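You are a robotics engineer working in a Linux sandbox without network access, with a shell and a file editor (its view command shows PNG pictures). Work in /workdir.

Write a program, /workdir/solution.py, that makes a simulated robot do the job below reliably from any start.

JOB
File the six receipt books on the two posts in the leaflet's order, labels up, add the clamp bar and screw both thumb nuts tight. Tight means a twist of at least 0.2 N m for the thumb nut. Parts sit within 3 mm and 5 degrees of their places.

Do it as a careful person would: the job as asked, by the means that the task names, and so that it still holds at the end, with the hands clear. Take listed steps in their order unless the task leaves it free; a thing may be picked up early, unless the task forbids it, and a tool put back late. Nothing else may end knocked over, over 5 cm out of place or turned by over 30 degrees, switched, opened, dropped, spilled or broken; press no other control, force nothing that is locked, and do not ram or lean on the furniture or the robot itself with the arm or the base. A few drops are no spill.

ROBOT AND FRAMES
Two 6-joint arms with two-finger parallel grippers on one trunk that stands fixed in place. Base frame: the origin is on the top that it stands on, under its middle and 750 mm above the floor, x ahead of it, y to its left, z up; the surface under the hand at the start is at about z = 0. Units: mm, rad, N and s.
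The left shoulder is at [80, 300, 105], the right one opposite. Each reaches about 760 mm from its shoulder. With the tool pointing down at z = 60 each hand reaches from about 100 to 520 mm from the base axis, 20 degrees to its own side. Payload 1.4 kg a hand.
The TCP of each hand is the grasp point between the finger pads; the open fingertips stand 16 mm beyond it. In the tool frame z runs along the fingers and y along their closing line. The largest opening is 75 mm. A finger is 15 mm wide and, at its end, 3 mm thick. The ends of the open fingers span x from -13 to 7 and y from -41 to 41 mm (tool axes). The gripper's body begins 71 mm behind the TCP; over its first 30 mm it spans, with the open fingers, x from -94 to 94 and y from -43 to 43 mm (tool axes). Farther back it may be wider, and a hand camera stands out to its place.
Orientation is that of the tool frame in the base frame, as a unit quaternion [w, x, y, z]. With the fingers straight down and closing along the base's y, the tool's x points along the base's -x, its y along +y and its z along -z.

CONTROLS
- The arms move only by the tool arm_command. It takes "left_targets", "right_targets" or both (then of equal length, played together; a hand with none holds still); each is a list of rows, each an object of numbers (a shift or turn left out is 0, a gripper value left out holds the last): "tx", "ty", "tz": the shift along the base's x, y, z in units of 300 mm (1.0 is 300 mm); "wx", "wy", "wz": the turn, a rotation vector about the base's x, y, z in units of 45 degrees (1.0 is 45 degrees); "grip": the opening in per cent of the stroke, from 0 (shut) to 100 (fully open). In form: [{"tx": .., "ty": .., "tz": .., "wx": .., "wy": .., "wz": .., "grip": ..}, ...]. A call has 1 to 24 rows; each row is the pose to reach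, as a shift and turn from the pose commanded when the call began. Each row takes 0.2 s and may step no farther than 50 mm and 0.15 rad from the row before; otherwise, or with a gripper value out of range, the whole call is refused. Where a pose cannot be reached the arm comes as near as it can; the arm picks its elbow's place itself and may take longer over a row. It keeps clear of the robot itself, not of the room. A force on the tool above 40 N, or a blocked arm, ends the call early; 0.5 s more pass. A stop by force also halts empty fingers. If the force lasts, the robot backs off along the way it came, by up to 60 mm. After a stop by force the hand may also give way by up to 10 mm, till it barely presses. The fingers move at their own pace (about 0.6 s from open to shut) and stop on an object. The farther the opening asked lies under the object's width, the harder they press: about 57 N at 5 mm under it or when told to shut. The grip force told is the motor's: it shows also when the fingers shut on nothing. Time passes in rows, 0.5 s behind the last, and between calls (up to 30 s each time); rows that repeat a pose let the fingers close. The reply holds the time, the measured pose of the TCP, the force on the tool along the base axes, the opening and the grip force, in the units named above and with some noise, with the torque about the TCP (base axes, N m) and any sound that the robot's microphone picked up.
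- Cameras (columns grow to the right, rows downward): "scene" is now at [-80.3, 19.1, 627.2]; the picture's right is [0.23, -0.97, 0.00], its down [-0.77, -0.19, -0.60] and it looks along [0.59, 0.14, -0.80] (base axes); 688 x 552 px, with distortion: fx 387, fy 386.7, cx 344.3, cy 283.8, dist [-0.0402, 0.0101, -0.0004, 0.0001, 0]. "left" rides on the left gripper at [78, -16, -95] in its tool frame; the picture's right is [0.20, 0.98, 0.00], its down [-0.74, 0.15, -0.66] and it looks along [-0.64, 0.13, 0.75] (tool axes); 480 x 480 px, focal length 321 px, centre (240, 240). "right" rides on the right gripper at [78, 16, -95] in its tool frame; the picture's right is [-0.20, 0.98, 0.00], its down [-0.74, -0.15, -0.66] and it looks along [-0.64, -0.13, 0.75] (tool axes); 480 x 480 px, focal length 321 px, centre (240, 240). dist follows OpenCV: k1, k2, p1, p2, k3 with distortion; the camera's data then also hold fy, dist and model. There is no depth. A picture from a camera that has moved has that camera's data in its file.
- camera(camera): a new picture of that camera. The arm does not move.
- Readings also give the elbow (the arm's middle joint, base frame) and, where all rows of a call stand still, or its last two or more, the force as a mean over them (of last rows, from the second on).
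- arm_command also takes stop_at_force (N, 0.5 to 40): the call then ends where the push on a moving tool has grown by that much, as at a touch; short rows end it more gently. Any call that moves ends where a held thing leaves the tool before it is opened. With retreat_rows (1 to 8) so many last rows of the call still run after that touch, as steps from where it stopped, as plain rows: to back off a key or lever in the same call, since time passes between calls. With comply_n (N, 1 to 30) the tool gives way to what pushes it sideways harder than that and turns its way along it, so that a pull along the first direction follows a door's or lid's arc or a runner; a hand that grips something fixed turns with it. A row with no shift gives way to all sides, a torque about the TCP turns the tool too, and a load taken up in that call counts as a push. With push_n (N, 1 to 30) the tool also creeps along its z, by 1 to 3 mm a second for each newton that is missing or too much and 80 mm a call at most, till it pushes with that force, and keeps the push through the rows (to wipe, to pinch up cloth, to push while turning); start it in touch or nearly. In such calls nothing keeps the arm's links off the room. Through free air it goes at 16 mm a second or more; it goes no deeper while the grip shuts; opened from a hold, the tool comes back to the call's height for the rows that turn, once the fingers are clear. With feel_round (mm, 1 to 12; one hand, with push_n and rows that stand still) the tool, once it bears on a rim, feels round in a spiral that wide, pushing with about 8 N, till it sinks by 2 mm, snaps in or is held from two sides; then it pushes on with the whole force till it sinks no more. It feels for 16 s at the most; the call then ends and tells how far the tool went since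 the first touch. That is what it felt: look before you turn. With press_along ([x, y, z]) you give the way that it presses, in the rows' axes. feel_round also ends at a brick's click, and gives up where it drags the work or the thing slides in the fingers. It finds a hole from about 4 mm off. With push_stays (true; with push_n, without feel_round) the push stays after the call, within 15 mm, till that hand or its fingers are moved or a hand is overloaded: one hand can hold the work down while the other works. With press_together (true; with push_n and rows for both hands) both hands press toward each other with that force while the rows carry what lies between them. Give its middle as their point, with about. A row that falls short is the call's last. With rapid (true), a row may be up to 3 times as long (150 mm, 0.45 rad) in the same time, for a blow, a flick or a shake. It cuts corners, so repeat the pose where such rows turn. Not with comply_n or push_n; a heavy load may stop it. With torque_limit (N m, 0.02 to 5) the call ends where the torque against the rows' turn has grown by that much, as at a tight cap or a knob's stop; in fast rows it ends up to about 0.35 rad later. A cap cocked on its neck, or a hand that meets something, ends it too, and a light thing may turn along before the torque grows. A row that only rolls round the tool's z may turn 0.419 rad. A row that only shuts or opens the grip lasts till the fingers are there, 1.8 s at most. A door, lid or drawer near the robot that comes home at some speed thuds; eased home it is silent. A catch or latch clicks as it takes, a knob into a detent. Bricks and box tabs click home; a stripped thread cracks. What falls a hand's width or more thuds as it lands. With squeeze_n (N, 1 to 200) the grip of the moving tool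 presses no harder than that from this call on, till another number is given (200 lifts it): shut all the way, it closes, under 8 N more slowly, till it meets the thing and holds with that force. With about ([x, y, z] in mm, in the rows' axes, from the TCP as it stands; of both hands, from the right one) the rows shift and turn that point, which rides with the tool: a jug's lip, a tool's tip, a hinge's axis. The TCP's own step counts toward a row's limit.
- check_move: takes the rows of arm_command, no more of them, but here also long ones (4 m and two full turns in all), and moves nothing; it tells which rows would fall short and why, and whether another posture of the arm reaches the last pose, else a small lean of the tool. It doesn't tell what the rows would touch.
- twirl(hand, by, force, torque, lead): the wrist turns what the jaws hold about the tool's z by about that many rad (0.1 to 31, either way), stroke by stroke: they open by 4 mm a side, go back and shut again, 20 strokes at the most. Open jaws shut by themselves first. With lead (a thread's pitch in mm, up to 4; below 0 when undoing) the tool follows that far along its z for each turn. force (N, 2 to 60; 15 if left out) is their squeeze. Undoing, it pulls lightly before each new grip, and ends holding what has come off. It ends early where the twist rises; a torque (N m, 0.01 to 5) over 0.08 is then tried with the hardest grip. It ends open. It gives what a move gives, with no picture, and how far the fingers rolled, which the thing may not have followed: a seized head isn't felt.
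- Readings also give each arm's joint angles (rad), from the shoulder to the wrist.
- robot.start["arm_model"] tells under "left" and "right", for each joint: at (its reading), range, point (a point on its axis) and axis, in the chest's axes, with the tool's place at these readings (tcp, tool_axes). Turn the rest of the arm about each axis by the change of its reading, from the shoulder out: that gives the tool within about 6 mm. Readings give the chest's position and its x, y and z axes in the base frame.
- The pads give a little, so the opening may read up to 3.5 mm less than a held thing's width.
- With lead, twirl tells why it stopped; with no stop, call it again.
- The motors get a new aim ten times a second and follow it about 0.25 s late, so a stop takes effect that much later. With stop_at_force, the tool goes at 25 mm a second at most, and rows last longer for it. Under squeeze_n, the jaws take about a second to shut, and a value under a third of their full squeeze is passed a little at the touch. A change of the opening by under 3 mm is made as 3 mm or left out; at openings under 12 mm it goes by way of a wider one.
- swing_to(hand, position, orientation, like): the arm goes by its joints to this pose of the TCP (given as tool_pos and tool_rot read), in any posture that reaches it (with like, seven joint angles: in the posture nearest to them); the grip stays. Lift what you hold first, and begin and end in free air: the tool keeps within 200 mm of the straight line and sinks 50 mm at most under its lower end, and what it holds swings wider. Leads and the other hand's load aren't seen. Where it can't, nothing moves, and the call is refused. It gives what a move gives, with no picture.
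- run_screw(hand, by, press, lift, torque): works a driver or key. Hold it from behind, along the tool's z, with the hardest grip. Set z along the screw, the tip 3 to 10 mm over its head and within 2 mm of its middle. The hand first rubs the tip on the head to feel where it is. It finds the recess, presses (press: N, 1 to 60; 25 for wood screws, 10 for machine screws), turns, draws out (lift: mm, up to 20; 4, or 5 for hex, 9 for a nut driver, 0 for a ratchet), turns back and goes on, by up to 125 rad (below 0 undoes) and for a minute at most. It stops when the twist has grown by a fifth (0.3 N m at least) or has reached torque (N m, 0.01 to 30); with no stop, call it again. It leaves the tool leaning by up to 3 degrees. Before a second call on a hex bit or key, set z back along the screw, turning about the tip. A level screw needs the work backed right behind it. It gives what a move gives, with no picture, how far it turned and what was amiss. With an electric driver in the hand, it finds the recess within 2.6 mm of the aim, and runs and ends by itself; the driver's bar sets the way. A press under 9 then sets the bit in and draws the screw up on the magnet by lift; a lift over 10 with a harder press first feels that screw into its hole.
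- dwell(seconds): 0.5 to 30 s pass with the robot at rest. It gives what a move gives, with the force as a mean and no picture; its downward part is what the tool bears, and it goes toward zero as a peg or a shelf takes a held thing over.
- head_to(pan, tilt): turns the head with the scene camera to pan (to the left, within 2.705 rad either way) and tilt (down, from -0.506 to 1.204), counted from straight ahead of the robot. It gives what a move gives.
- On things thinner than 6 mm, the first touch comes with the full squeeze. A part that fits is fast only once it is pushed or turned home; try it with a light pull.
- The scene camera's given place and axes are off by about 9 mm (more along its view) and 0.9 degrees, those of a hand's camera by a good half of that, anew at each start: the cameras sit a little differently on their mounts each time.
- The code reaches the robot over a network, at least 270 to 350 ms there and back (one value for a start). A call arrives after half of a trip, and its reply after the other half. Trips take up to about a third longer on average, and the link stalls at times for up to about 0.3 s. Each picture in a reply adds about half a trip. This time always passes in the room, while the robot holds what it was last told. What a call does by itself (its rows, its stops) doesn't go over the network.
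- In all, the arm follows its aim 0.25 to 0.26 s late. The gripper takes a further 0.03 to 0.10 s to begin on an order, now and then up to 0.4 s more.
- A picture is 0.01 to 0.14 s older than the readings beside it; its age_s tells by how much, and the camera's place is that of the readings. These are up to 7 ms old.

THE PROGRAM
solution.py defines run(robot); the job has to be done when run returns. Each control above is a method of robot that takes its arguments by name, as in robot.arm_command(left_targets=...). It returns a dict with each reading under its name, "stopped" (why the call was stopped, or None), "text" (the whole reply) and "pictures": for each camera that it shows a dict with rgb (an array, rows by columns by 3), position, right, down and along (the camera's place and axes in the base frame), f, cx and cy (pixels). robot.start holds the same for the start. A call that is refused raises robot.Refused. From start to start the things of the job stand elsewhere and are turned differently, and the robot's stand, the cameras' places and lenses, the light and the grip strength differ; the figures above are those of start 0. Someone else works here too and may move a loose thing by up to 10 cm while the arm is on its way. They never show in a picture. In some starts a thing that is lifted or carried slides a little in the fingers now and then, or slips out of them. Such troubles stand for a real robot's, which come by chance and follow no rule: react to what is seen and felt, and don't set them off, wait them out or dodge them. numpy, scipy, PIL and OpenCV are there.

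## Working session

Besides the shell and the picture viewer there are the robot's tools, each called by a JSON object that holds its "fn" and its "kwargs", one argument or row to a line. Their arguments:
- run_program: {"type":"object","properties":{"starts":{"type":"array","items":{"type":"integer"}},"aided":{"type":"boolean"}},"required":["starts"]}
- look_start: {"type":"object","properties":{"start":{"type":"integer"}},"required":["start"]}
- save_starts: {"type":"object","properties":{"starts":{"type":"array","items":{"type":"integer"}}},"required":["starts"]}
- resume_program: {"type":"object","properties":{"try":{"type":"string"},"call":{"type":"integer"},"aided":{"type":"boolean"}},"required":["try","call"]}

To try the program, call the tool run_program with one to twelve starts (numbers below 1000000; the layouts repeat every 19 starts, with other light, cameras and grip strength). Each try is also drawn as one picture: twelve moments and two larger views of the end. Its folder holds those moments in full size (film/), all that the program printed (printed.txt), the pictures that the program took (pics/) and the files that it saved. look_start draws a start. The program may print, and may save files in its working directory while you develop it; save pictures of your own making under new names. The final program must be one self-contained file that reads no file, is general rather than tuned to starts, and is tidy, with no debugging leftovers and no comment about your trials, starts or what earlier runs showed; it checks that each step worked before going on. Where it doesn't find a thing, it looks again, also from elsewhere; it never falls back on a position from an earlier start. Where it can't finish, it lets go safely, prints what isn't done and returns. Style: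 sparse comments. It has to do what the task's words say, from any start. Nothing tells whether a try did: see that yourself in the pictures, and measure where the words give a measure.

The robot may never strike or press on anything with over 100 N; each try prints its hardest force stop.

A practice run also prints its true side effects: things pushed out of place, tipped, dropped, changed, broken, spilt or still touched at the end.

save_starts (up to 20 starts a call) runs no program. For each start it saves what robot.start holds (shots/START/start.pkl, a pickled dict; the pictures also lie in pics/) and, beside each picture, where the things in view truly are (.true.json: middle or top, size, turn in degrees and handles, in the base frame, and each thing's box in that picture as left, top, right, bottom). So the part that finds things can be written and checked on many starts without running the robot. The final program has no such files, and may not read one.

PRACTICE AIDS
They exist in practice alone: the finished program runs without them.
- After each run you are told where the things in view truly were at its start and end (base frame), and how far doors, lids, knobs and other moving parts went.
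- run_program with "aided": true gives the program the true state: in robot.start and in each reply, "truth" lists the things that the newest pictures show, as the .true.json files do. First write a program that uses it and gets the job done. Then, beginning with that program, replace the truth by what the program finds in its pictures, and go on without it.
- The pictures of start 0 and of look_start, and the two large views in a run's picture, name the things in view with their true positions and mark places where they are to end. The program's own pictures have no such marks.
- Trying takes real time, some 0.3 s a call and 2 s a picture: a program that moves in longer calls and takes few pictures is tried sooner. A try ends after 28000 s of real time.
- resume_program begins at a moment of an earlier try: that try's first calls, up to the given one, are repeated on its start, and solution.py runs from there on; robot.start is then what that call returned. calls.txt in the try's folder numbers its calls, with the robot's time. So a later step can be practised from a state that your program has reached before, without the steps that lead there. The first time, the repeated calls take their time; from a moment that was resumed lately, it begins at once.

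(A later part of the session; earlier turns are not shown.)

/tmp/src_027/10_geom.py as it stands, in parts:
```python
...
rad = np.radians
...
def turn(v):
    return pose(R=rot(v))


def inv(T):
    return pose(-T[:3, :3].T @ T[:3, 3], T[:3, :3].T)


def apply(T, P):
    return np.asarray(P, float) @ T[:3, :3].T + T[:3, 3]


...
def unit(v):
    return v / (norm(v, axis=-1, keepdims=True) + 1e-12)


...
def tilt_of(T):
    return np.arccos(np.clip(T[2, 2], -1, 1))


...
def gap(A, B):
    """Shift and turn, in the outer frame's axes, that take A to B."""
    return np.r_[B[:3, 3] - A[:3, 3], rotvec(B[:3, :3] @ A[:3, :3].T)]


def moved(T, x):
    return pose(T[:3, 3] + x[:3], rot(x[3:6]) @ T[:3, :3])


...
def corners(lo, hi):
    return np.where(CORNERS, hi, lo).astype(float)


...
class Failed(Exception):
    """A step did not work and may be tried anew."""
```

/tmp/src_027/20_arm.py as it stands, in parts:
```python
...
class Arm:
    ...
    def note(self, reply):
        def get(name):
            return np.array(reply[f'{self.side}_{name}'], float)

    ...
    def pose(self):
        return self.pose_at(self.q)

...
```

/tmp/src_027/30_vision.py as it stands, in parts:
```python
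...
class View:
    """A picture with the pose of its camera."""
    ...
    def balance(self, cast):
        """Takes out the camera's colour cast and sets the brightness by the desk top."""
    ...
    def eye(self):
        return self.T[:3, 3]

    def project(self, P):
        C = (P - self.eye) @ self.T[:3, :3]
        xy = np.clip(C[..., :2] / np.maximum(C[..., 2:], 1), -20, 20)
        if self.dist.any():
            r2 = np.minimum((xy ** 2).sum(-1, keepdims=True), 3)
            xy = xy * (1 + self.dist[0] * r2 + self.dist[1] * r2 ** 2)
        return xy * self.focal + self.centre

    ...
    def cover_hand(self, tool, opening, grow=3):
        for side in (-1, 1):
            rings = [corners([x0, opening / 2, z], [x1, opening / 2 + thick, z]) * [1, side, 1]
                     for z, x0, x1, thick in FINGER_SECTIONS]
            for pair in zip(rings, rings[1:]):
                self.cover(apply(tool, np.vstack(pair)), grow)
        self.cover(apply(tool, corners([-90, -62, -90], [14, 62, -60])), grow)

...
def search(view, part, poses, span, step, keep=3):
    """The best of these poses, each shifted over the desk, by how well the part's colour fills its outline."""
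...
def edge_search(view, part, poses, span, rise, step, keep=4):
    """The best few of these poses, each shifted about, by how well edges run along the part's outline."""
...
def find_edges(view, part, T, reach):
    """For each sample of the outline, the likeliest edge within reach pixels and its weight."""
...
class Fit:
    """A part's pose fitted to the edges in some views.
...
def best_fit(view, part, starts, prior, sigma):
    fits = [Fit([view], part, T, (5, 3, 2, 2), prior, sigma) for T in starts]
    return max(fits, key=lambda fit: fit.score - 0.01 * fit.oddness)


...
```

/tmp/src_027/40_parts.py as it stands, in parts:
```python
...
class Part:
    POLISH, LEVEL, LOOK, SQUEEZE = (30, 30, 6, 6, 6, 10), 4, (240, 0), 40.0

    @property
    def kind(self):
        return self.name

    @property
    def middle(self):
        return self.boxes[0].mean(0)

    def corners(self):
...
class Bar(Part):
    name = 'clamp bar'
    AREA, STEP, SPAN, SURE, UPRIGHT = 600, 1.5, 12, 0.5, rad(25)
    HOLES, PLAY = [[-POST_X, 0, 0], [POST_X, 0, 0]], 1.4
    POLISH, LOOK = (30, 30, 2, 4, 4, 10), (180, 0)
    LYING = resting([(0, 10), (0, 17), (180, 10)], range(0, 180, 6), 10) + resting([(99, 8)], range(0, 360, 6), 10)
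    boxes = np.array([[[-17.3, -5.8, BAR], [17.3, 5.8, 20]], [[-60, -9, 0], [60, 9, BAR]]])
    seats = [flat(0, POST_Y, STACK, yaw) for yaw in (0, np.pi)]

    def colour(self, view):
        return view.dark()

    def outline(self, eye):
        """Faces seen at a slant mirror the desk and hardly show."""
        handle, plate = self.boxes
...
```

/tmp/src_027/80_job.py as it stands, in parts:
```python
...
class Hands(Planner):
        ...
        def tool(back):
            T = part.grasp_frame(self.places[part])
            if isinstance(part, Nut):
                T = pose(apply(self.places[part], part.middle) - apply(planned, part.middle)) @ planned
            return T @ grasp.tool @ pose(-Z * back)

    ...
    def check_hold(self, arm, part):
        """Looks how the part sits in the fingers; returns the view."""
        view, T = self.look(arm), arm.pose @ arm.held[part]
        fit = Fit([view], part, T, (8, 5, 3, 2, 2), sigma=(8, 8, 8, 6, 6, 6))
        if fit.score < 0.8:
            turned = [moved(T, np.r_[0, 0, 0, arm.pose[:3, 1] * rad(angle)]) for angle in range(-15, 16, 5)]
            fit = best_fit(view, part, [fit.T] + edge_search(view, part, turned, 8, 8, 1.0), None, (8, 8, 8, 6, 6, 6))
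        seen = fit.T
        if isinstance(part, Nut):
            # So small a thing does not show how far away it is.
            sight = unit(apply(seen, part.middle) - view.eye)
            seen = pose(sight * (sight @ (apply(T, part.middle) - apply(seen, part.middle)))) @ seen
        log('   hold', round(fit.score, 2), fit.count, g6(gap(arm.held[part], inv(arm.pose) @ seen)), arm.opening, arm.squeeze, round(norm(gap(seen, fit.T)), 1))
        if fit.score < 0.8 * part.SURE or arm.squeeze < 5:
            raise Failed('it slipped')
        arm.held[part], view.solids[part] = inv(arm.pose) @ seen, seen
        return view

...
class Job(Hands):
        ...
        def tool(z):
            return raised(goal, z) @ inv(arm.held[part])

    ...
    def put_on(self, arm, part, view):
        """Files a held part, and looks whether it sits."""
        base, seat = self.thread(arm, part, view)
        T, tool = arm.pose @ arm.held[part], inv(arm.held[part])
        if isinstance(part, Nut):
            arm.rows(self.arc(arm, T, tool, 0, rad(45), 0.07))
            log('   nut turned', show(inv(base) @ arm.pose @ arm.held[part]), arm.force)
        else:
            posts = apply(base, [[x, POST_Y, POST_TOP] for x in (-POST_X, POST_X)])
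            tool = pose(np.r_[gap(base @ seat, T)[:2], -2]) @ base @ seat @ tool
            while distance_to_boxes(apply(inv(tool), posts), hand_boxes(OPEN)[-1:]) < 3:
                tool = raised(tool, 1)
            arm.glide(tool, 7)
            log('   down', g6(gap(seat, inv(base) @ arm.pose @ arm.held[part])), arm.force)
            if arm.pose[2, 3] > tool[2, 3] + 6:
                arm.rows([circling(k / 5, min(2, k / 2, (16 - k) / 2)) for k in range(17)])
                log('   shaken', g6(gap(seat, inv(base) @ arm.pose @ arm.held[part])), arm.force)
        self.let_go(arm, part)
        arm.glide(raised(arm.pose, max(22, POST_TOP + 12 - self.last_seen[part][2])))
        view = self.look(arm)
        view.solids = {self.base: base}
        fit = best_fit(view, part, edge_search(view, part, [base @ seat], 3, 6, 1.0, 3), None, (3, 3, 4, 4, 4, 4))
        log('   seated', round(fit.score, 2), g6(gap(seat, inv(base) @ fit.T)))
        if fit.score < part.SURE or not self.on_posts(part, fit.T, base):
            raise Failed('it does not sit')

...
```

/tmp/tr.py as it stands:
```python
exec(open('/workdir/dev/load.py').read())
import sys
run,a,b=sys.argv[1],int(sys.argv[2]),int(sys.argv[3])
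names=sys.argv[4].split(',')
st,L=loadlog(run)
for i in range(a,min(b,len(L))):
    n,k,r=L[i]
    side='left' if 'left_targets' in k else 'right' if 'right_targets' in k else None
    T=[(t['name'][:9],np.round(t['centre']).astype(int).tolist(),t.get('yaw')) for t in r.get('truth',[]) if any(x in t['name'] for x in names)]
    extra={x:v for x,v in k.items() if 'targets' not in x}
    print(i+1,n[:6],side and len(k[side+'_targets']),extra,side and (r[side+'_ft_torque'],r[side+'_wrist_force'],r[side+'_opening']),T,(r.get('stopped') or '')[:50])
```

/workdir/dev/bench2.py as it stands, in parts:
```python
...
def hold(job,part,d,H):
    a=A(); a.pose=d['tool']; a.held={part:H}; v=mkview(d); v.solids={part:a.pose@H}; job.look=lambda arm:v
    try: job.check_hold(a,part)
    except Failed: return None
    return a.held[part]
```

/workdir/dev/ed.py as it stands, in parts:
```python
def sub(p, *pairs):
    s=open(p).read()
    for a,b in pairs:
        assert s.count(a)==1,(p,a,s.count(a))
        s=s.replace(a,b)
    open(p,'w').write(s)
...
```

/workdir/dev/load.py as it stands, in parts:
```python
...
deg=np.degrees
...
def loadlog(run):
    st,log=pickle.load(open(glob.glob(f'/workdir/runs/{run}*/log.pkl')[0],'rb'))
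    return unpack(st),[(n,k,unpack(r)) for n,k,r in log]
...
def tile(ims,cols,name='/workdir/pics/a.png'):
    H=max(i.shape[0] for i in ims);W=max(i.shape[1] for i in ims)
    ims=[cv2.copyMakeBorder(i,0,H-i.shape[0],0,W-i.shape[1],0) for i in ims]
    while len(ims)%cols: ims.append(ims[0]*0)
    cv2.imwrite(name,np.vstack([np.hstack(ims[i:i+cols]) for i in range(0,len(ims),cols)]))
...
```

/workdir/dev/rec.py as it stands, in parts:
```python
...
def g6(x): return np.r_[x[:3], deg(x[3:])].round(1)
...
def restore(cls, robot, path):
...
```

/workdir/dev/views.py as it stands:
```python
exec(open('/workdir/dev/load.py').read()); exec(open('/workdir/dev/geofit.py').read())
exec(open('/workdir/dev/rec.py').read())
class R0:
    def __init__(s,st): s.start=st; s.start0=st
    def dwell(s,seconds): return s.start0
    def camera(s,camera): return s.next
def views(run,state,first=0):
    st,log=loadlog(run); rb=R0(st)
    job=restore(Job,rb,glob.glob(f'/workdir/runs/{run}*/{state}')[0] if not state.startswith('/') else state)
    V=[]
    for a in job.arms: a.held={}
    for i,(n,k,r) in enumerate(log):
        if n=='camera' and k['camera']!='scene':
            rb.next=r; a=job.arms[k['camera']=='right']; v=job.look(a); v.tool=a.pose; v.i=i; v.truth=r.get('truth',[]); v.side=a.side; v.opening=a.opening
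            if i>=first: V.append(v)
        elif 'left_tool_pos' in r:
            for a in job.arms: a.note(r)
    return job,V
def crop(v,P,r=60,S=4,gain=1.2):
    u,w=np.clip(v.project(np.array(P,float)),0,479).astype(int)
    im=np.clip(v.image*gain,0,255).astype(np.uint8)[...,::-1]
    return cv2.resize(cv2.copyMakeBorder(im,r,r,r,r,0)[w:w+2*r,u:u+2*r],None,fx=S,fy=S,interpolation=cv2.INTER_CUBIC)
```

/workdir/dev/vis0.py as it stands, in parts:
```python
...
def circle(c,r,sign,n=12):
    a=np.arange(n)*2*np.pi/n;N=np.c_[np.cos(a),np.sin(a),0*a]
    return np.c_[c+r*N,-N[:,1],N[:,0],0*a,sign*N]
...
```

```bash
cd /workdir; cat > dev/mkhold.py <<'E'
exec(open('/workdir/dev/views.py').read())
import os,sys
out=[]
for d in sorted(sum([glob.glob(f'/workdir/runs/{b}_*') for b in sys.argv[1:]],[])):
    run=d.split('/')[-1]
    if not os.path.exists(d+'/debug.txt'): continue
    seqs=[];cur=None;state=None
    for l in open(d+'/debug.txt'):
        w=l.split()
        if len(w)<3: continue
        if w[2]=='CHECKPOINT' and state is None: state=f'state_{w[3]}.pkl'
        if 'direct' in l or 'RELAY' in l:
            cur=None
            m=re.search(r'clamp bar \(.*up \[(.*?)\] (left|right) \S+ \[(.*?)\] \[(.*?)\]',l)
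            if m and abs(np.array(m.group(1).split(),float)).max()<25:
                cur=dict(run=run,side=m.group(2),p=np.array(m.group(3).split(),float),z=np.array(m.group(4).split(),float),calls=[]);seqs.append(cur)
        if w[2]=='hold' and cur: cur['calls'].append(int(w[0]))
    if not seqs or not state: continue
    st,L=loadlog(run); rb=R0(st); job=restore(Job,rb,d+'/'+state)
    for a in job.arms: a.held={}
    want={c:s for s in seqs for c in s['calls']}
    for s in seqs: s['views']=[]
    for i,(n,k,r) in enumerate(L):
        if n=='camera' and k['camera']!='scene':
            rb.next=r; a=job.arms[k['camera']=='right']; pic=a.look()
            if i+1 in want:
                t=[t for t in r.get('truth',[]) if t['name']=='clamp bar']
                want[i+1]['views'].append(dict(call=i+1,pic=pic,tool=a.pose,mount=a.mount,opening=a.opening,cast=a.cast,truth=t[0] if t else None))
        elif 'left_tool_pos' in r:
            for a in job.arms: a.note(r)
    out+=[s for s in seqs if s['views']]; print(run,[len(s['views']) for s in seqs],flush=True)
pickle.dump(out,open('/tmp/hold.pkl','wb'))
E
python3 dev/mkhold.py 022 025 027
cat > dev/hold.py <<'E'
exec(open('/workdir/dev/load.py').read())
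import sys
VERBOSE=False
S=pickle.load(open('/tmp/hold.pkl','rb'))
class A: squeeze=30
class J(Hands):
    def __init__(s): pass
    def look(s,arm):
        v=s.v; view=View(v['pic'],v['tool']@v['mount']); view.cover_hand(v['tool'],v['opening']); view.solids={p:arm.pose@H for p,H in arm.held.items()}
        return view.balance(v['cast'])
bar=Bar();j=J();E=[];verb=len(sys.argv)>1
_l=[]
def log(*a): _l.append(a)
for s in S:
    z=unit(s['z']);H=min([inv(pose(s['p'],np.array([np.cross(y,z),y,z]).T)) for y in (Y,-Y)],key=lambda H:tilt_of(s['views'][0]['tool']@H))
    arm=A();arm.held={bar:H};row=[];bias=None
    for v in s['views']:
        j.v=v;arm.pose=v['tool'];arm.opening=v['opening'];bad=''
        try: j.check_hold(arm,bar)
        except Failed: bad='FAIL'
        T=arm.pose@arm.held[bar]
        if v['truth'] is None: continue
        t=v['truth'];C=apply(T,bar.corners());c=apply(T,Z*10)
        e=arm.pose[:3,:3].T@(c-np.array(t['centre']))
        et=deg(tilt_of(T))-t['tilt']
        E.append((norm(e[[0,2]]),abs(et)));row.append(f"{v['call']}:{_l[-1][1]} ({e[0]:.0f},{e[2]:.0f}) t{t['tilt']}{et:+.0f}{bad}")
    if verb: print(s['run'][4:],' | '.join(row))
E=np.array(E);print(len(E),'pos: median',np.median(E[:,0]).round(1),'>5',(E[:,0]>5).sum(),'>8',(E[:,0]>8).sum(),'tilt median',np.median(E[:,1]).round(1),'>3',(E[:,1]>3).sum(),'>5',(E[:,1]>5).sum())
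E
python3 dev/hold.py v | cut -c1-420
```

```text
022_start121 [3]
022_start131 [3]
025_start190 [3]
025_start191 [3]
025_start192 [3]
025_start193 [3]
025_start194 [3]
025_start196 [3]
025_start197 [3]
025_start199 [6]
025_start205 [3]
025_start207 [3]
027_start247 [3]
027_start249 [3]
027_start250 [9]
027_start251 [3]
027_start253 [3]
027_start254 [3]
027_start256 [6]
027_start258 [3]
027_start262 [14, 6]
027_start263 [3]
027_start264 [9]
027_start265 [3]
start121 270:0.7699999809265137 (-4,0) t1+0 | 273:0.7900000214576721 (-4,0) t1+0 | 281:0.800000011920929 (-2,2) t0+2
start131 353:0.7699999809265137 (-2,3) t1+1 | 356:0.6899999976158142 (-1,3) t3-3 | 361:0.7300000190734863 (-1,2) t3-2
start190 266:0.7300000190734863 (-0,0) t3-0 | 269:0.7599999904632568 (-1,0) t3+0 | 273:0.6800000071525574 (-1,-0) t5-1
start191 250:0.7300000190734863 (-2,0) t0+3 | 253:0.75 (-1,-2) t2+0 | 258:0.699999988079071 (-2,0) t3-2
start192 277:0.6700000166893005 (-2,1) t2-2 | 280:0.6899999976158142 (2,-6) t1+3 | 285:0.6499999761581421 (0,-0) t4-2
start193 300:0.7799999713897705 (-2,1) t0+3 | 303:0.7900000214576721 (-0,-1) t1+2 | 308:0.75 (-1,1) t3+3
start194 260:0.75 (-4,-0) t7-2 | 264:0.8299999833106995 (-4,-5) t1+1 | 271:0.8700000047683716 (-2,-6) t2+1
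start196 218:0.7900000214576721 (-0,1) t0+1 | 222:0.8399999737739563 (2,-0) t1+3 | 227:0.75 (3,-1) t1+1
start197 269:0.7799999713897705 (-2,-2) t1+1 | 272:0.7900000214576721 (-0,-2) t1+1 | 277:0.7900000214576721 (-1,-2) t3+1
start199 225:0.7699999809265137 (-3,3) t0+3 | 228:0.7900000214576721 (-2,-1) t2-0 | 233:0.699999988079071 (-5,3) t2-1 | 235:0.699999988079071 (-4,3) t2+0 | 238:0.6700000166893005 (-5,3) t7-1 | 243:0.7900000214576721 (-4,2) t3-2
start205 251:0.7200000286102295 (-3,1) t0+2 | 254:0.699999988079071 (-3,2) t2-2 | 259:0.6299999952316284 (5,-5) t3+11
start207 262:0.6800000071525574 (-3,1) t1+1 | 265:0.7099999785423279 (-1,1) t2-2 | 271:0.7400000095367432 (-1,1) t2-0
start247 288:0.7400000095367432 (2,2) t1+1 | 291:0.7300000190734863 (-1,0) t2-0 | 296:0.800000011920929 (-2,-2) t1+2
start249 286:0.7699999809265137 (-2,1) t3+2 | 289:0.8100000023841858 (0,-1) t3-1 | 293:0.7799999713897705 (3,-6) t2+7
start250 366:0.7900000214576721 (-5,4) t1+3 | 369:0.7200000286102295 (2,1) t3-2 | 375:0.7200000286102295 (6,-5) t4+2 | 377:0.6700000166893005 (5,-3) t4+3 | 380:0.6800000071525574 (7,-8) t4+0 | 390:0.7799999713897705 (3,-1) t16-1 | 392:0.75 (3,-2) t17-0 | 395:0.8500000238418579 (5,-1) t3-3 | 400:0.7099999785423279 (5,0) t3-2
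start251 269:0.7099999785423279 (-4,1) t8-1 | 273:0.7699999809265137 (-2,-2) t4-1 | 279:0.8399999737739563 (-2,-3) t1-0
start253 214:0.8100000023841858 (0,1) t1+1 | 218:0.75 (3,-1) t2-0 | 224:0.8799999952316284 (3,-1) t2-0
start254 253:0.75 (-2,-4) t1+1 | 256:0.800000011920929 (1,-3) t2+1 | 260:0.7400000095367432 (-1,-1) t3-2
start256 215:0.7599999904632568 (-1,1) t0+2 | 218:0.7599999904632568 (-2,1) t2+1 | 228:0.699999988079071 (-4,3) t2-1 | 230:0.699999988079071 (-3,2) t2-1 | 233:0.7200000286102295 (-2,1) t2-0 | 240:0.6700000166893005 (-3,-0) t0+4
start258 269:0.7699999809265137 (0,-0) t1-0 | 272:0.7900000214576721 (-1,1) t1+3 | 278:0.7900000214576721 (-1,0) t3-1
start262 279:0.6800000071525574 (-2,5) t1+1 | 282:0.6899999976158142 (2,-3) t2+3 | 292:0.5699999928474426 (0,-3) t5-4 | 294:0.6200000047683716 (-3,3) t5-2 | 297:0.699999988079071 (-4,3) t4-0 | 303:0.5799999833106995 (5,-4) t1+8 | 305:0.5899999737739563 (-4,5) t1+1 | 308:0.6399999856948853 (-3,5) t12-0 | 318:0.6299999952316284 (-4,3) t11+3 | 320:0.6200000047683716 (-4,3) t11+2 | 323:0.6600000262260437 (-4,3) t1+5 | 32
start262 357:0.7200000286102295 (-1,0) t1-1 | 360:0.6600000262260437 (-3,3) t1+1 | 365:0.6700000166893005 (0,-2) t1+1 | 367:0.6299999952316284 (3,-10) t2+5 | 370:0.6100000143051147 (1,-6) t6-2 | 376:0.699999988079071 (1,-2) t4+1
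start263 287:0.7400000095367432 (-5,0) t2+0 | 290:0.7599999904632568 (-4,-1) t2+0 | 297:0.7300000190734863 (-4,0) t2+1
start264 296:0.7099999785423279 (-3,1) t0+3 | 299:0.7400000095367432 (-1,-2) t3+4 | 309:0.5799999833106995 (-1,0) t4-0 | 311:0.6100000143051147 (-2,0) t4-0 | 314:0.7200000286102295 (-3,2) t2+0 | 320:0.5600000023841858 (3,-3) t2+11 | 322:0.550000011920929 (-1,5) t2+6 | 325:0.6800000071525574 (-3,2) t7+1 | 332:0.6000000238418579 (-0,-3) t1+6
start265 283:0.7400000095367432 (-4,3) t0+3 | 286:0.7099999785423279 (0,2) t3+2 | 292:0.7099999785423279 (1,-1) t2-1
107 pos: median 3.2 >5 20 >8 2 tilt median 1.2 >3 16 >5 7
```

```bash
cd /workdir; cat > /tmp/v.py <<'E'
exec(open('/workdir/dev/hold.py').read().split("for s in S:")[0])
ims=[]
for s in [S[i] for i in (2,4,7,13,17,20)]:
    z=unit(s['z']);H=min([inv(pose(s['p'],np.array([np.cross(y,z),y,z]).T)) for y in (Y,-Y)],key=lambda H:tilt_of(s['views'][0]['tool']@H))
    arm=A();arm.held={bar:H};v=s['views'][0];j.v=v;arm.pose=v['tool'];arm.opening=v['opening']
    view=j.check_hold(arm,bar);T=arm.pose@arm.held[bar]
    Sx=4;im=cv2.resize(np.clip(view.image*1.5,0,255).astype(np.uint8)[...,::-1],None,fx=Sx,fy=Sx,interpolation=cv2.INTER_CUBIC)
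    E,edge,n,w=find_edges(view,bar,T,2);uv=view.project(apply(T,E[:,:3]));r=((uv-edge)*n).sum(1)
    for (u,vv),ww,rr in zip(uv,w,r): cv2.circle(im,(int((u+.5)*Sx),int((vv+.5)*Sx)),2,(0,255,0) if ww>.5 and abs(rr)<1.1 else (0,0,255),-1)
    c=(uv.mean(0)*Sx).astype(int);ims.append(im[max(0,c[1]-480):c[1]+480,c[0]-240:c[0]+240])
    print(s['run'],g6(gap(H,arm.held[bar])),g6(gap(np.eye(4),arm.held[bar]@turn(X*np.pi))))
tile(ims,3)
E
python3 /tmp/v.py
```

```text
025_start190 [-2.2  0.2  0.8 -0.9 -2.3  0.4] [-0.6  0.2 25.9 -0.9  7.5  0.4]
025_start192 [-0.8  0.9  2.3  0.  -3.4  0. ] [   0.7    0.9   27.5  -10.1    0.  -179.7]
025_start196 [-1.   0.6 -3.   1.1  0.6 -0.3] [ -4.5   0.6  22.5 -30.   -1.6 177. ]
027_start249 [ 0.5  1.3  4.  -4.4 -2.8  0.8] [   2.1    1.3   29.2  -10.9   -7.  -179.1]
027_start254 [ 1.2  0.1 -2.8 -2.2 -1.1  0.8] [   6.7    0.1   22.8  -44.6   -3.7 -174.1]
027_start262 [ 0.9  1.2  2.  -0.2  2.2 -0.3] [  4.3   1.2  27.5  34.4   0.3 176.4]
```

View /workdir/pics/a.png

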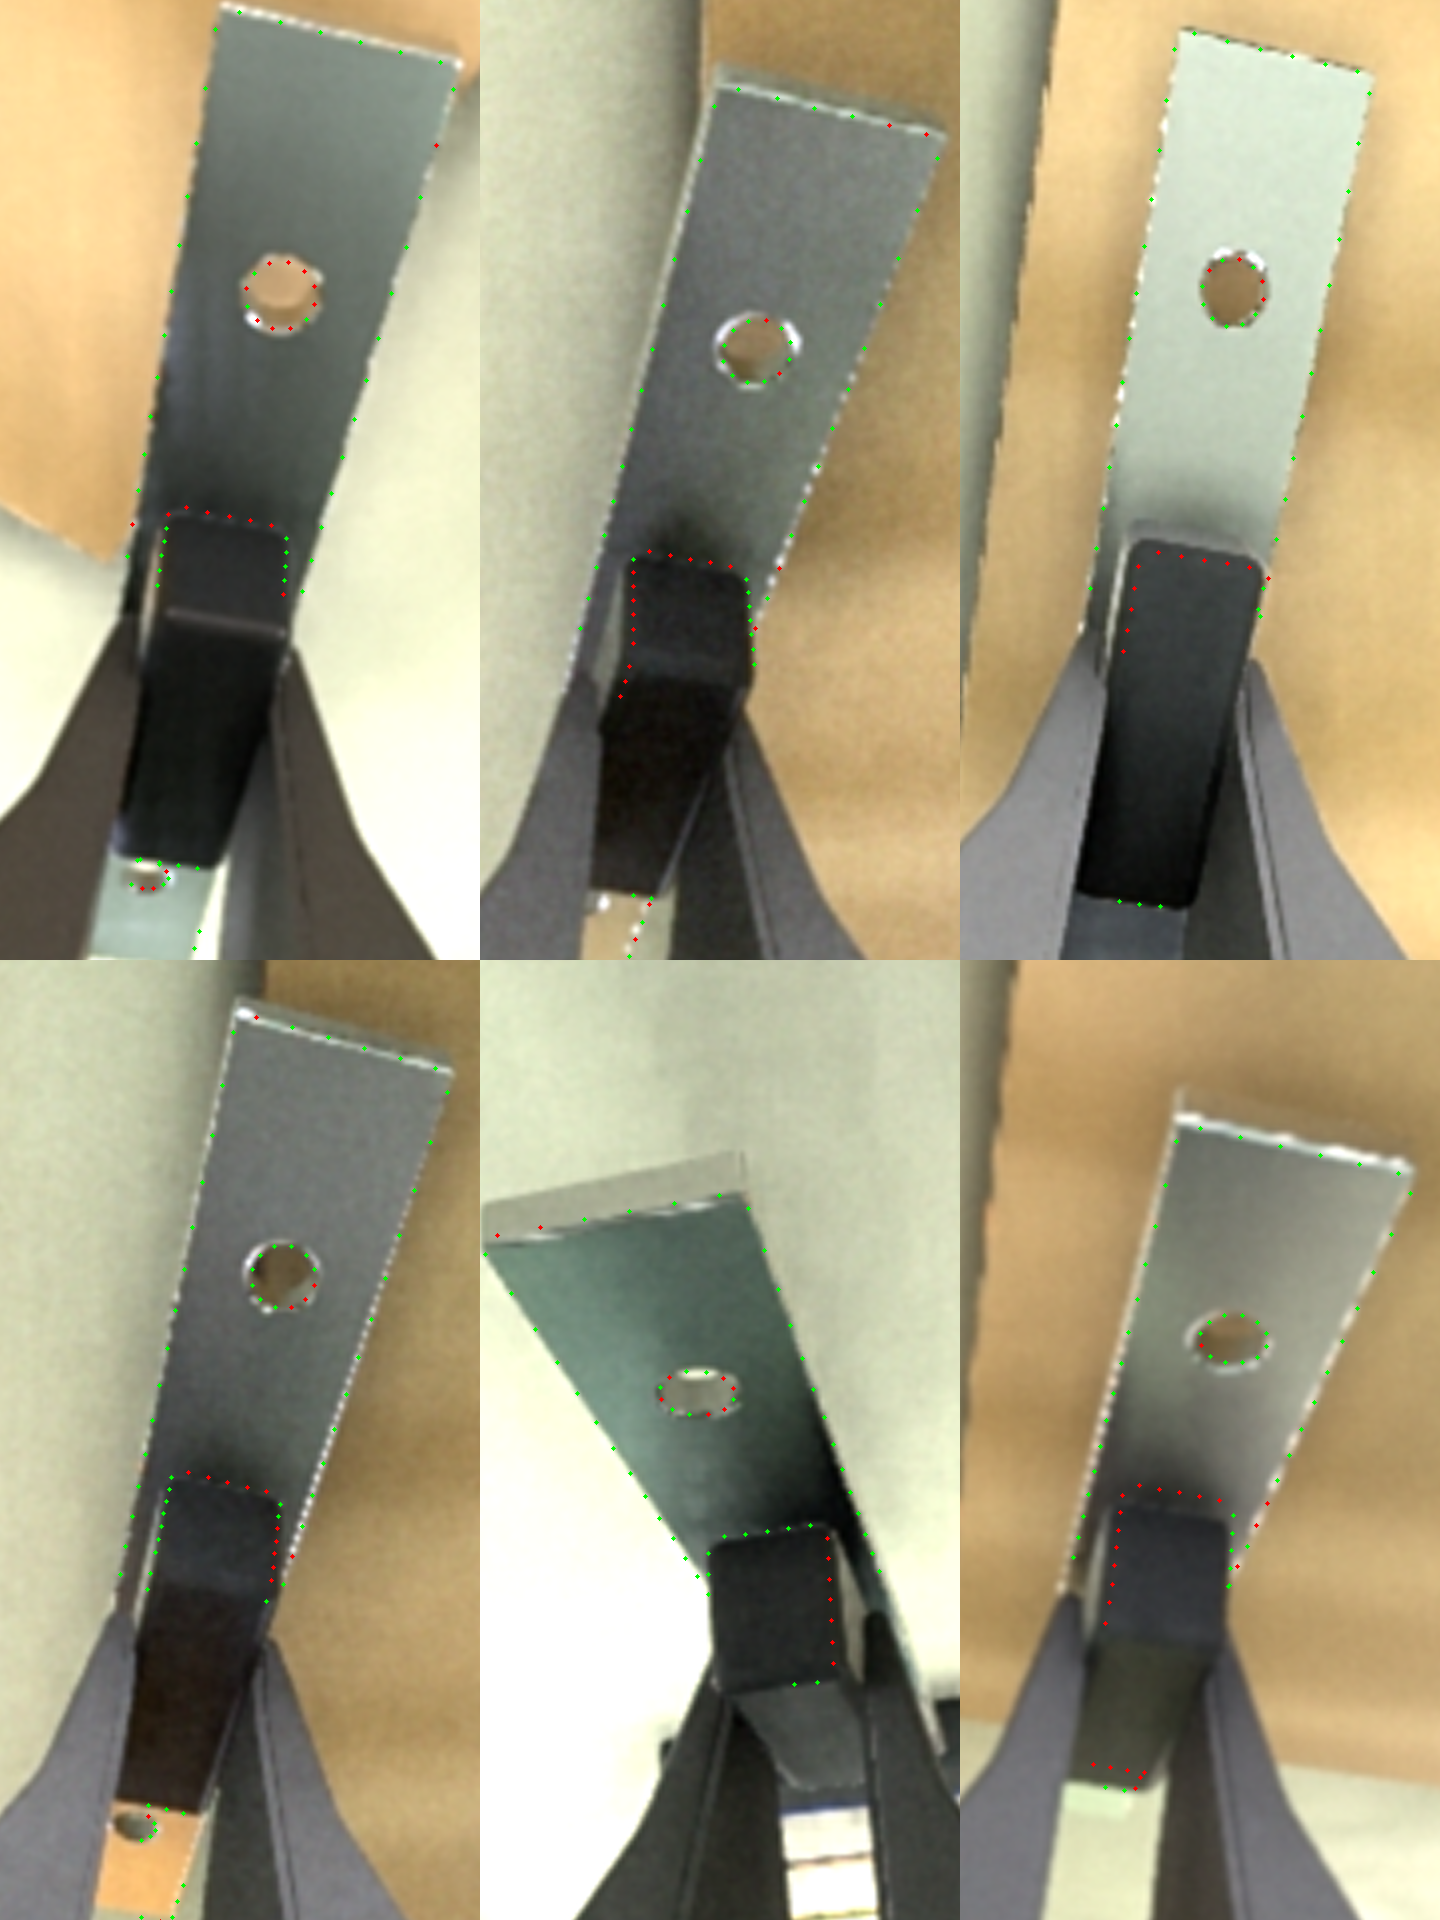

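```bash
cd /workdir; cat > /tmp/h2.py <<'E'
src=open('/workdir/dev/hold.py').read()
head,body=src.split("for s in S:")
exec(head)
def mk(sp,sr,margin,wide):
    def check_hold(self, arm, part):
        view, T = self.look(arm), arm.pose @ arm.held[part]
        fit = Fit([view], part, T, (8, 5, 3, 2, 2), sigma=(sp,)*3+(sr,)*3)
        if fit.score < 0.8:
            turned = [moved(T, np.r_[0, 0, 0, arm.pose[:3, 1] * rad(angle)]) for angle in range(-15, 16, 5)]
            other = best_fit(view, part, [fit.T] + edge_search(view, part, turned, 8, 8, 1.0), T if wide[0] else None, wide[1])
            if other.score > fit.score + margin: fit = other
        log('hold', round(float(fit.score), 2))
        if fit.score < 0.8 * part.SURE: raise Failed('x')
        arm.held[part] = inv(arm.pose) @ fit.T
    return check_hold
import os
for cfg in eval(os.environ['CFG']):
    J.check_hold=mk(*cfg);E=[];print(cfg,end=' ');exec("for s in S:"+body)
E
CFG='[(0.1,0.1,0.15,(0,(8,8,8,6,6,6))),(0.2,0.2,0.15,(0,(8,8,8,6,6,6))),(0.2,0.4,0.15,(0,(8,8,8,6,6,6))),(0.2,0.2,0.1,(1,(4,4,4,6,6,6)))]' python3 /tmp/h2.py & CFG='[(0.4,0.4,0.15,(0,(8,8,8,6,6,6))),(0.1,0.3,0.15,(1,(4,4,4,6,6,6))),(0.2,0.2,0.22,(1,(4,4,4,6,6,6))),(0.1,0.1,0.22,(1,(4,4,4,6,6,6)))]' python3 /tmp/h2.py > /tmp/o2; wait; cat /tmp/o2
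```

```text
(0.1, 0.1, 0.15, (0, (8, 8, 8, 6, 6, 6))) 107 pos: median 3.0 >5 7 >8 0 tilt median 1.2 >3 5 >5 0
(0.2, 0.2, 0.15, (0, (8, 8, 8, 6, 6, 6))) 107 pos: median 3.2 >5 12 >8 0 tilt median 1.2 >3 2 >5 0
(0.2, 0.4, 0.15, (0, (8, 8, 8, 6, 6, 6))) 107 pos: median 3.1 >5 9 >8 0 tilt median 1.1 >3 4 >5 0
(0.2, 0.2, 0.1, (1, (4, 4, 4, 6, 6, 6))) 107 pos: median 3.0 >5 10 >8 0 tilt median 1.3 >3 8 >5 0
(0.4, 0.4, 0.15, (0, (8, 8, 8, 6, 6, 6))) 107 pos: median 3.4 >5 16 >8 0 tilt median 0.8 >3 3 >5 0
(0.1, 0.3, 0.15, (1, (4, 4, 4, 6, 6, 6))) 107 pos: median 3.1 >5 5 >8 0 tilt median 1.3 >3 10 >5 0
(0.2, 0.2, 0.22, (1, (4, 4, 4, 6, 6, 6))) 107 pos: median 3.4 >5 11 >8 0 tilt median 0.8 >3 3 >5 0
(0.1, 0.1, 0.22, (1, (4, 4, 4, 6, 6, 6))) 107 pos: median 3.3 >5 18 >8 0 tilt median 1.1 >3 9 >5 0
```

```bash
cd /workdir; python3 - <<'E'
exec(open('dev/ed.py').read())
sub('src/80_job.py',("""        fit = Fit([view], part, T, (8, 5, 3, 2, 2), sigma=(8, 8, 8, 6, 6, 6))
""","""        fit = Fit([view], part, T, (8, 5, 3, 2, 2), sigma=part.SLACK)
"""),("""            fit = best_fit(view, part, [fit.T] + edge_search(view, part, turned, 8, 8, 1.0), None, (8, 8, 8, 6, 6, 6))
""","""            slid = best_fit(view, part, [fit.T] + edge_search(view, part, turned, 8, 8, 1.0), None, Part.SLACK)
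            fit = slid if slid.score > fit.score + part.VAGUE else fit
"""),("""            if arm.pose[2, 3] > tool[2, 3] + 6:
""","""            if part is self.bar or arm.pose[2, 3] > tool[2, 3] + 6:
"""))
sub('src/40_parts.py',("""    POLISH, LEVEL, LOOK, SQUEEZE = (30, 30, 6, 6, 6, 10), 4, (240, 0), 40.0
""","""    POLISH, LEVEL, LOOK, SQUEEZE = (30, 30, 6, 6, 6, 10), 4, (240, 0), 40.0
    SLACK, VAGUE = (8, 8, 8, 6, 6, 6), 0.0
"""),("""    POLISH, LOOK = (30, 30, 2, 4, 4, 10), (180, 0)
""","""    POLISH, LOOK = (30, 30, 2, 4, 4, 10), (180, 0)
    SLACK, VAGUE = (0.13, 0.13, 0.13, 0.17, 0.17, 0.17), 0.15
"""))
E
python3 dev/hold.py; for s in 249 247; do sed -n '/CHECKPOINT.*clamp/,/screw first/p' runs/027_start$s/debug.txt | grep -v '^        0\.' | cut -c1-150|head -48; done
```

```text
107 pos: median 3.1 >5 10 >8 0 tilt median 1.2 >3 4 >5 0
 297  631.3 CHECKPOINT 297 clamp bar
 303  649.4    examine first thumb nut [467.78 -76.57  14.  ] 
 303  649.4 first thumb nut (464.2,-74.9,7.4) yaw 3.5 up [-0.26  0.1 ] left 2.9 [-1.39  7.88 21.86] [ 0.09 -0.49 -0.87] direct
 308  667.2    refit first thumb nut 0.97 81 [ 3.9  0.5  4.7 -0.5  0.4 -0. ]
 310  669.0    refit first thumb nut 0.89 80 [-2.3 -1.2  1.   0.1  0.1  0. ]
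 314  678.4    at grasp [-0.9  0.  -4.2  0.3  0.6  0.1]
 315  679.6    opening 22.4 51.0
 317  681.2    hold 0.76 56 [ 3.3  0.1  2.1 -0.4  0.9  0.2] 22.4 51.3 2.9
 317  681.2    shift [-2.81 -9.6   0.  ]
 320  689.9    hold 0.75 56 [-0.  -0.   0.   0.2 -0.2 -0.1] 22.4 51.2 3.2
 320  689.9    base 0.79 426 [ 1.8  0.5  0.9 -0.6 -0.1  0.1]
 320  689.9    posts 0.77 22 [ 0.4  0.3  0.1 -0.   0.   0.5]
 324  704.2       peck [0. 0.] [ 0.78 -1.57] [0.48] [-0.9 -1.3 -0.2] [ 0.7 -0.8  4.6]
 325  709.6       peck [-1.  0.] [-1.29  0.64] [0.38] [-0.5 -0.6  0. ] [ 0.2 -0.7  5.2]
 326  715.1       peck [-0.5  0. ] [0.82 0.15] [0.69] [-0.7 -1.   0.2] [ 4.  -2.3  5.4]
 327  720.5       peck [-1.5 -0.5] [-2.07  0.74] [0.43] [-0.3 -0.9  0.1] [ 0.3 -0.2  3.9]
 328  726.0       peck [-1.5 -1. ] [ 0.03 -1.95] [0.55] [-0.4 -1.3  0.3] [ 0.7 -0.2  4.6]
 330  727.6    hold 0.77 56 [ 0.1 -0.  -0.   0.1  0.3 -0.1] 22.4 50.8 3.0
 332  729.7    hold 0.76 56 [-0.   0.  -0.   0.1 -0.1 -0. ] 22.4 50.8 3.2
 332  729.7    shift [-2.71 -9.63  0.  ]
 335  736.0    hold 0.78 56 [-0.  -0.   0.   0.  -0.1 -0. ] 22.4 51.0 3.3
 335  736.0    base 0.79 420 [-0.2 -0.9  0.9 -0.6 -0.1 -0.6]
 335  736.0    posts 0.91 22 [ 0.2  0.2  0.2 -0.  -0.   0.3]
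 339  750.3       peck [1.5 0.5] [ 2.3  -0.45] [0.4] [-0.7 -0.9  0.2] [-3.8  1.5  1.9]
 340  755.8       peck [-1.5 -0.5] [-1.63  0.39] [-0.38] [-0.4 -0.6  0.3] [-1.2  0.7  2.9]
 341  761.2       peck [-1.5 -1. ] [-0.73 -1.54] [0.56] [-0.4 -0.9  0.3] [ 0.6 -0.5  5. ]
 342  766.7       peck [0.  1.5] [0.24 1.59] [0.44] [-0.4 -1.   0.3] [-1.3 -0.4  3.7]
 343  772.2       peck [-2.5 -1. ] [-2.65  0.48] [-5.54] [ 0.  -0.2  0.3] [ 0.7 -0.3  0.9]
 344  772.2    hold 0.77 56 [-0.  -0.   0.   0.  -0.2  0. ] 22.4 51.2 3.0
 344  772.2    base 0.77 386 [-0.2  0.3  0.5 -0.5  0.1 -0.1]
 344  772.2    posts 0.83 11 [ 0.   0.1 -0.  -0.   0.  -0. ]
 344  772.2       sunk [-0.79  2.76 -5.  ]
 345  776.4    nut turned (-37.5,14.9,97.6) yaw -118.8 up [0.65 0.02] [-1.8  1.5  0. ]
 348  778.9    seated 0.91 [ 1.8  2.2  5.  -0.1 -0.   0. ]
 348  778.9 screw first thumb nut 5.098230300096568 left [ 0.26  0.   -0.97] 105.0
 300  597.7 CHECKPOINT 300 clamp bar
 306  614.5    examine first thumb nut [ 436.03 -199.24   14.  ] 
 306  614.5 first thumb nut (433.3,-198.8,6.5) yaw -150.9 up [0.86 0.64] right 4.4 [ 1.63 -9.26 21.24] [-0.1   0.58 -0.81] direct
 308  617.9    refit first thumb nut 0.94 84 [ 1.  -1.2  0.3  0.3 -0.4  0. ]
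 310  619.9    refit first thumb nut 0.85 85 [-0.7 -0.   0.1  0.   0.1  0. ]
 314  629.6    at grasp [-0.5 -1.  -0.  -0.  -0.1 -0.1]
 315  630.9    opening 23.7 57.2
 317  632.7    hold 0.74 55 [ 0.  -0.3  0.1  0.6 -0.3 -0.4] 23.7 57.5 0.8
 317  632.7    shift [ 9.89 -1.48  0.  ]
 321  644.7    hold 0.73 54 [ 0.  -0.1  0.   0.  -0.2 -0. ] 23.7 57.0 0.0
 321  644.7    base 0.84 307 [-1.  -0.1  2.3  0.8  0.7  0.6]
 321  644.7    posts 0.86 22 [-0.3 -0.1 -0.1  0.  -0.  -0.2]
 324  655.8       peck [0. 0.] [1.11 0.6 ] [-1.92] [ 0.8 -0.2  0.1] [-0.6 -2.2  1. ]
 325  661.3       peck [ 0.5 -0.5] [ 0.52 -0.3 ] [-1.71] [ 0.6 -0.2  0. ] [-0.1 -0.1  1.8]
 326  666.8       peck [ 2.5 -0.5] [ 2.87 -0.34] [-1.72] [ 0.5 -0.2  0. ] [-1.   0.2  1.6]
 327  672.2       peck [-1.  0.] [-0.77 -0.76] [-1.75] [ 0.4 -0.3 -0. ] [0.2 0.4 2.4]
 328  677.8       peck [2.  1.5] [2.54 1.07] [-1.78] [ 0.6 -0.3 -0.1] [0.1 0.7 2.5]
 330  679.5    hold 0.76 55 [-0.   0.1 -0.  -0.1  0.2  0.1] 23.7 57.0 0.8
 332  681.3    hold 0.75 55 [ 0.   0.  -0.  -0.1  0.   0. ] 23.7 57.4 0.8
 332  681.3    shift [ 9.9  -1.41  0.  ]
 335  687.6    hold 0.75 54 [ 0.  -0.1  0.  -0.2 -0.1  0.1] 23.7 57.2 0.1
 335  687.6    base 0.79 310 [ 1.3 -0.1  2.2  0.8  0.6  0. ]
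 335  687.6    posts 0.74 22 [ 0.1 -0.5 -0.5  0.   0.   0.3]
 337  695.5       peck [-1.5  0.5] [0.36 1.84] [-1.23] [ 0.9 -0.4  0.2] [-1.2 -0.7  2.3]
 338  701.1       peck [-1.  0.] [-1.81 -0.17] [-1.34] [ 0.8 -0.3  0.2] [-0.7 -0.6  1.3]
 339  706.6       peck [ 1.  -1.5] [2.56 0.22] [-7.02] [ 0.7 -0.1  0.4] [0.3 0.  0. ]
 340  706.6    hold 0.74 52 [ 0.2 -0.1  0.   0.9  0.5 -0.6] 23.4 57.3 0.5
 340  706.6    base 0.83 279 [ 0.1 -0.   1.8  0.8  0.6 -0.4]
 340  706.6    posts 0.83 11 [-0.1 -0.  -0.2 -0.   0.  -0. ]
 340  706.6       sunk [-0.17  2.03 -7.29]
 341  710.7    nut turned (-39.1,15.4,96.0) yaw -88.5 up [-0.11  0.49] [ 0.3 -3.2 -2.5]
 344  713.2    seated 0.79 [-0.1  1.8  4.5 -0.9 -0.7  0. ]
 344  713.2 screw first thumb nut 1.4265031357649625 left [ 0.  0. -1.] 165.0
```

```bash
cd /workdir; python3 /tmp/tr.py 027_start253 480 492 nut,base | cut -c1-330; grep -n "stroke" runs/027_*/debug.txt | awk '{print $1}' | cut -d: -f1 | uniq -c | head -0; grep -h "^ *[0-9]* *[0-9.]* screw" runs/027_*/debug.txt | awk '{print $4,$7,$8,$9,$10,$11,$12,$13}' | sort | uniq -c
```

```text
481 arm_co 12 {} ([-0.04, 0.01, -0.03], [-3.0, 2.8, -1.1], 36.4) [('post file', [447, -25, 51], 19.0), ('thumb nut', [481, 1, 102], 163.0), ('thumb nut', [405, -25, 99], 152.0)] 
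482 arm_co 1 {'squeeze_n': 200.0} ([-0.15, -0.08, -0.04], [-3.2, 3.3, -0.3], 23.7) [('post file', [447, -25, 51], 19.0), ('thumb nut', [481, 1, 102], 163.0), ('thumb nut', [405, -25, 99], 152.0)] 
483 arm_co 14 {'torque_limit': 0.25} ([-0.04, 0.02, 0.13], [-15.2, 7.2, -1.0], 23.7) [('post file', [447, -25, 51], 19.0), ('thumb nut', [481, 1, 102], 60.0), ('thumb nut', [405, -25, 99], 152.0)] 
484 arm_co 11 {'rapid': True} ([0.02, 0.14, -0.11], [10.0, -9.2, 4.7], 35.7) [('post file', [447, -25, 51], 19.0), ('thumb nut', [481, 1, 102], 60.0), ('thumb nut', [405, -25, 99], 152.0)] 
485 arm_co 13 {} ([0.02, 0.0, -0.05], [-1.3, 0.0, 0.0], 35.7) [('post file', [447, -25, 51], 19.0), ('thumb nut', [481, 1, 102], 60.0), ('thumb nut', [405, -25, 99], 152.0)] 
486 arm_co 12 {} ([-0.02, -0.01, 0.01], [-0.2, 0.4, 0.4], 35.7) [('post file', [447, -25, 51], 19.0), ('thumb nut', [481, 1, 102], 60.0), ('thumb nut', [405, -25, 99], 152.0)] 
487 arm_co 1 {'squeeze_n': 200.0} ([0.05, 0.04, 0.0], [-2.3, 0.3, 1.8], 0.0) [('post file', [447, -25, 51], 19.0), ('thumb nut', [481, 1, 102], 60.0), ('thumb nut', [405, -25, 99], 152.0)] 
488 dwell None {'seconds': 0.5} None [('post file', [447, -25, 51], 19.0), ('thumb nut', [481, 1, 102], 60.0), ('thumb nut', [405, -25, 99], 152.0)] 
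489 arm_co 1 {} ([0.05, 0.05, 0.0], [-2.1, 2.2, 0.9], 14.0) [('post file', [447, -25, 51], 19.0), ('thumb nut', [481, 1, 102], 60.0), ('thumb nut', [405, -25, 99], 152.0)] 
490 arm_co 1 {} ([0.01, -0.02, 0.01], [7.4, -7.2, 3.0], 14.0) [('post file', [447, -25, 51], 19.0), ('thumb nut', [481, 1, 102], 60.0), ('thumb nut', [405, -25, 99], 152.0)] 
491 dwell None {'seconds': 0.5} None [('post file', [447, -25, 51], 19.0), ('thumb nut', [481, 1, 102], 60.0), ('thumb nut', [405, -25, 99], 152.0)] 
492 arm_co 24 {} ([0.01, 0.1, 0.11], [6.4, 4.1, 4.8], 74.8) [('post file', [447, -25, 51], 19.0), ('thumb nut', [481, 1, 102], 60.0), ('thumb nut', [405, -25, 99], 152.0)] 
      1 first 1.4265031357649625 left [ 0. 0. -1.] 165.0
      1 first 1.4406170860792067 left [ 0. 0. -1.] 165.0
      1 first 2.1097076468916605 left [ 0. 0. -1.] 165.0
      1 first 2.116458673822417 left [ 0. 0. -1.] 165.0
      1 first 3.3680045128329468 left [ 0.26 0. -0.97] 149.99999999999997
      1 first 3.3694850078034824 left [ 0.26 0. -0.97] 149.99999999999997
      1 first 3.7404032331679824 right [ 0.26 0. -0.97] 135.0
      1 first 3.7454573989363604 right [ 0.26 0. -0.97] 149.99999999999997
      1 first 3.8950059011687754 left [ 0.26 0. -0.97] 135.0
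      1 first 3.8976202309903982 left [ 0.26 0. -0.97] 135.0
      1 first 4.118621916949941 left [ 0. 0. -1.] 149.99999999999997
      1 first 4.16020244515965 left [ 0. 0. -1.] 149.99999999999997
      1 first 5.05841531542119 left [ 0.26 0. -0.97] 135.0
      1 first 5.074343449838218 left [ 0.42 0. -0.91] 119.99999999999999
      1 first 5.075514058920578 left [ 0.26 0. -0.97] 105.0
      1 first 5.098230300096568 left [ 0.26 0. -0.97] 105.0
      1 first 5.30140331413102 right [ 0.42 0. -0.91] 105.0
      1 first 5.3014033141310435 right [ 0.42 0. -0.91] 105.0
      1 first 5.954823511463116 left [ 0.26 0. -0.97] 105.0
      1 first 5.960369946975065 left [ 0.26 0. -0.97] 105.0
      1 first 6.0906256191995904 left [ 0.57 0. -0.82] 105.0
      1 first 6.090625619199603 left [ 0.57 0. -0.82] 105.0
      1 first 8.439138839404826 right [ 0.57 0. -0.82] 105.0
      1 first 8.45686049331191 right [ 0.57 0. -0.82] 105.0
      1 second 1.8223226090723348 left [ 0. 0. -1.] 165.0
      1 second 1.8382247315369364 left [ 0. 0. -1.] 165.0
      1 second 2.5536127253594865 left [ 0. 0. -1.] 165.0
      1 second 2.5678244469174105 left [ 0. 0. -1.] 165.0
      1 second 2.618702653007062 left [ 0. 0. -1.] 165.0
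      1 second 2.649859688137636 left [ 0. 0. -1.] 165.0
      1 second 2.662304225762658 left [ 0. 0. -1.] 165.0
      1 second 2.672399031514338 left [ 0. 0. -1.] 165.0
      1 second 2.7438907041579386 left [ 0. 0. -1.] 149.99999999999997
      1 second 2.747433120566428 left [ 0. 0. -1.] 149.99999999999997
      1 second 2.8899233612116086 right [ 0.26 0. -0.97] 149.99999999999997
      1 second 2.8927574943667347 right [ 0.26 0. -0.97] 149.99999999999997
      1 second 3.242922115162293 left [ 0. 0. -1.] 135.0
      1 second 3.278067370601719 left [ 0. 0. -1.] 135.0
      1 second 3.594902932459319 right [ 0. 0. -1.] 165.0
      1 second 3.9564158058063796 left [ 0.26 0. -0.97] 135.0
      1 second 3.9700499172067465 left [ 0.26 0. -0.97] 135.0
      1 second 4.028219388234283 right [ 0.26 0. -0.97] 149.99999999999997
      1 second 4.4433333333333245 left [ 0.42 0. -0.91] 119.99999999999999
      1 second 4.499686774236078 left [ 0.42 0. -0.91] 119.99999999999999
      1 second 5.657914202025353 left [ 0.57 0. -0.82] 119.99999999999999
      1 second 5.665733722190986 left [ 0.57 0. -0.82] 119.99999999999999
      1 second 7.883805812105935 left [ 0.57 0. -0.82] 105.0
      1 second 7.941854607734445 left [ 0.57 0. -0.82] 105.0
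      1 second 7.968976922410555 left [ 0.57 0. -0.82] 105.0
```

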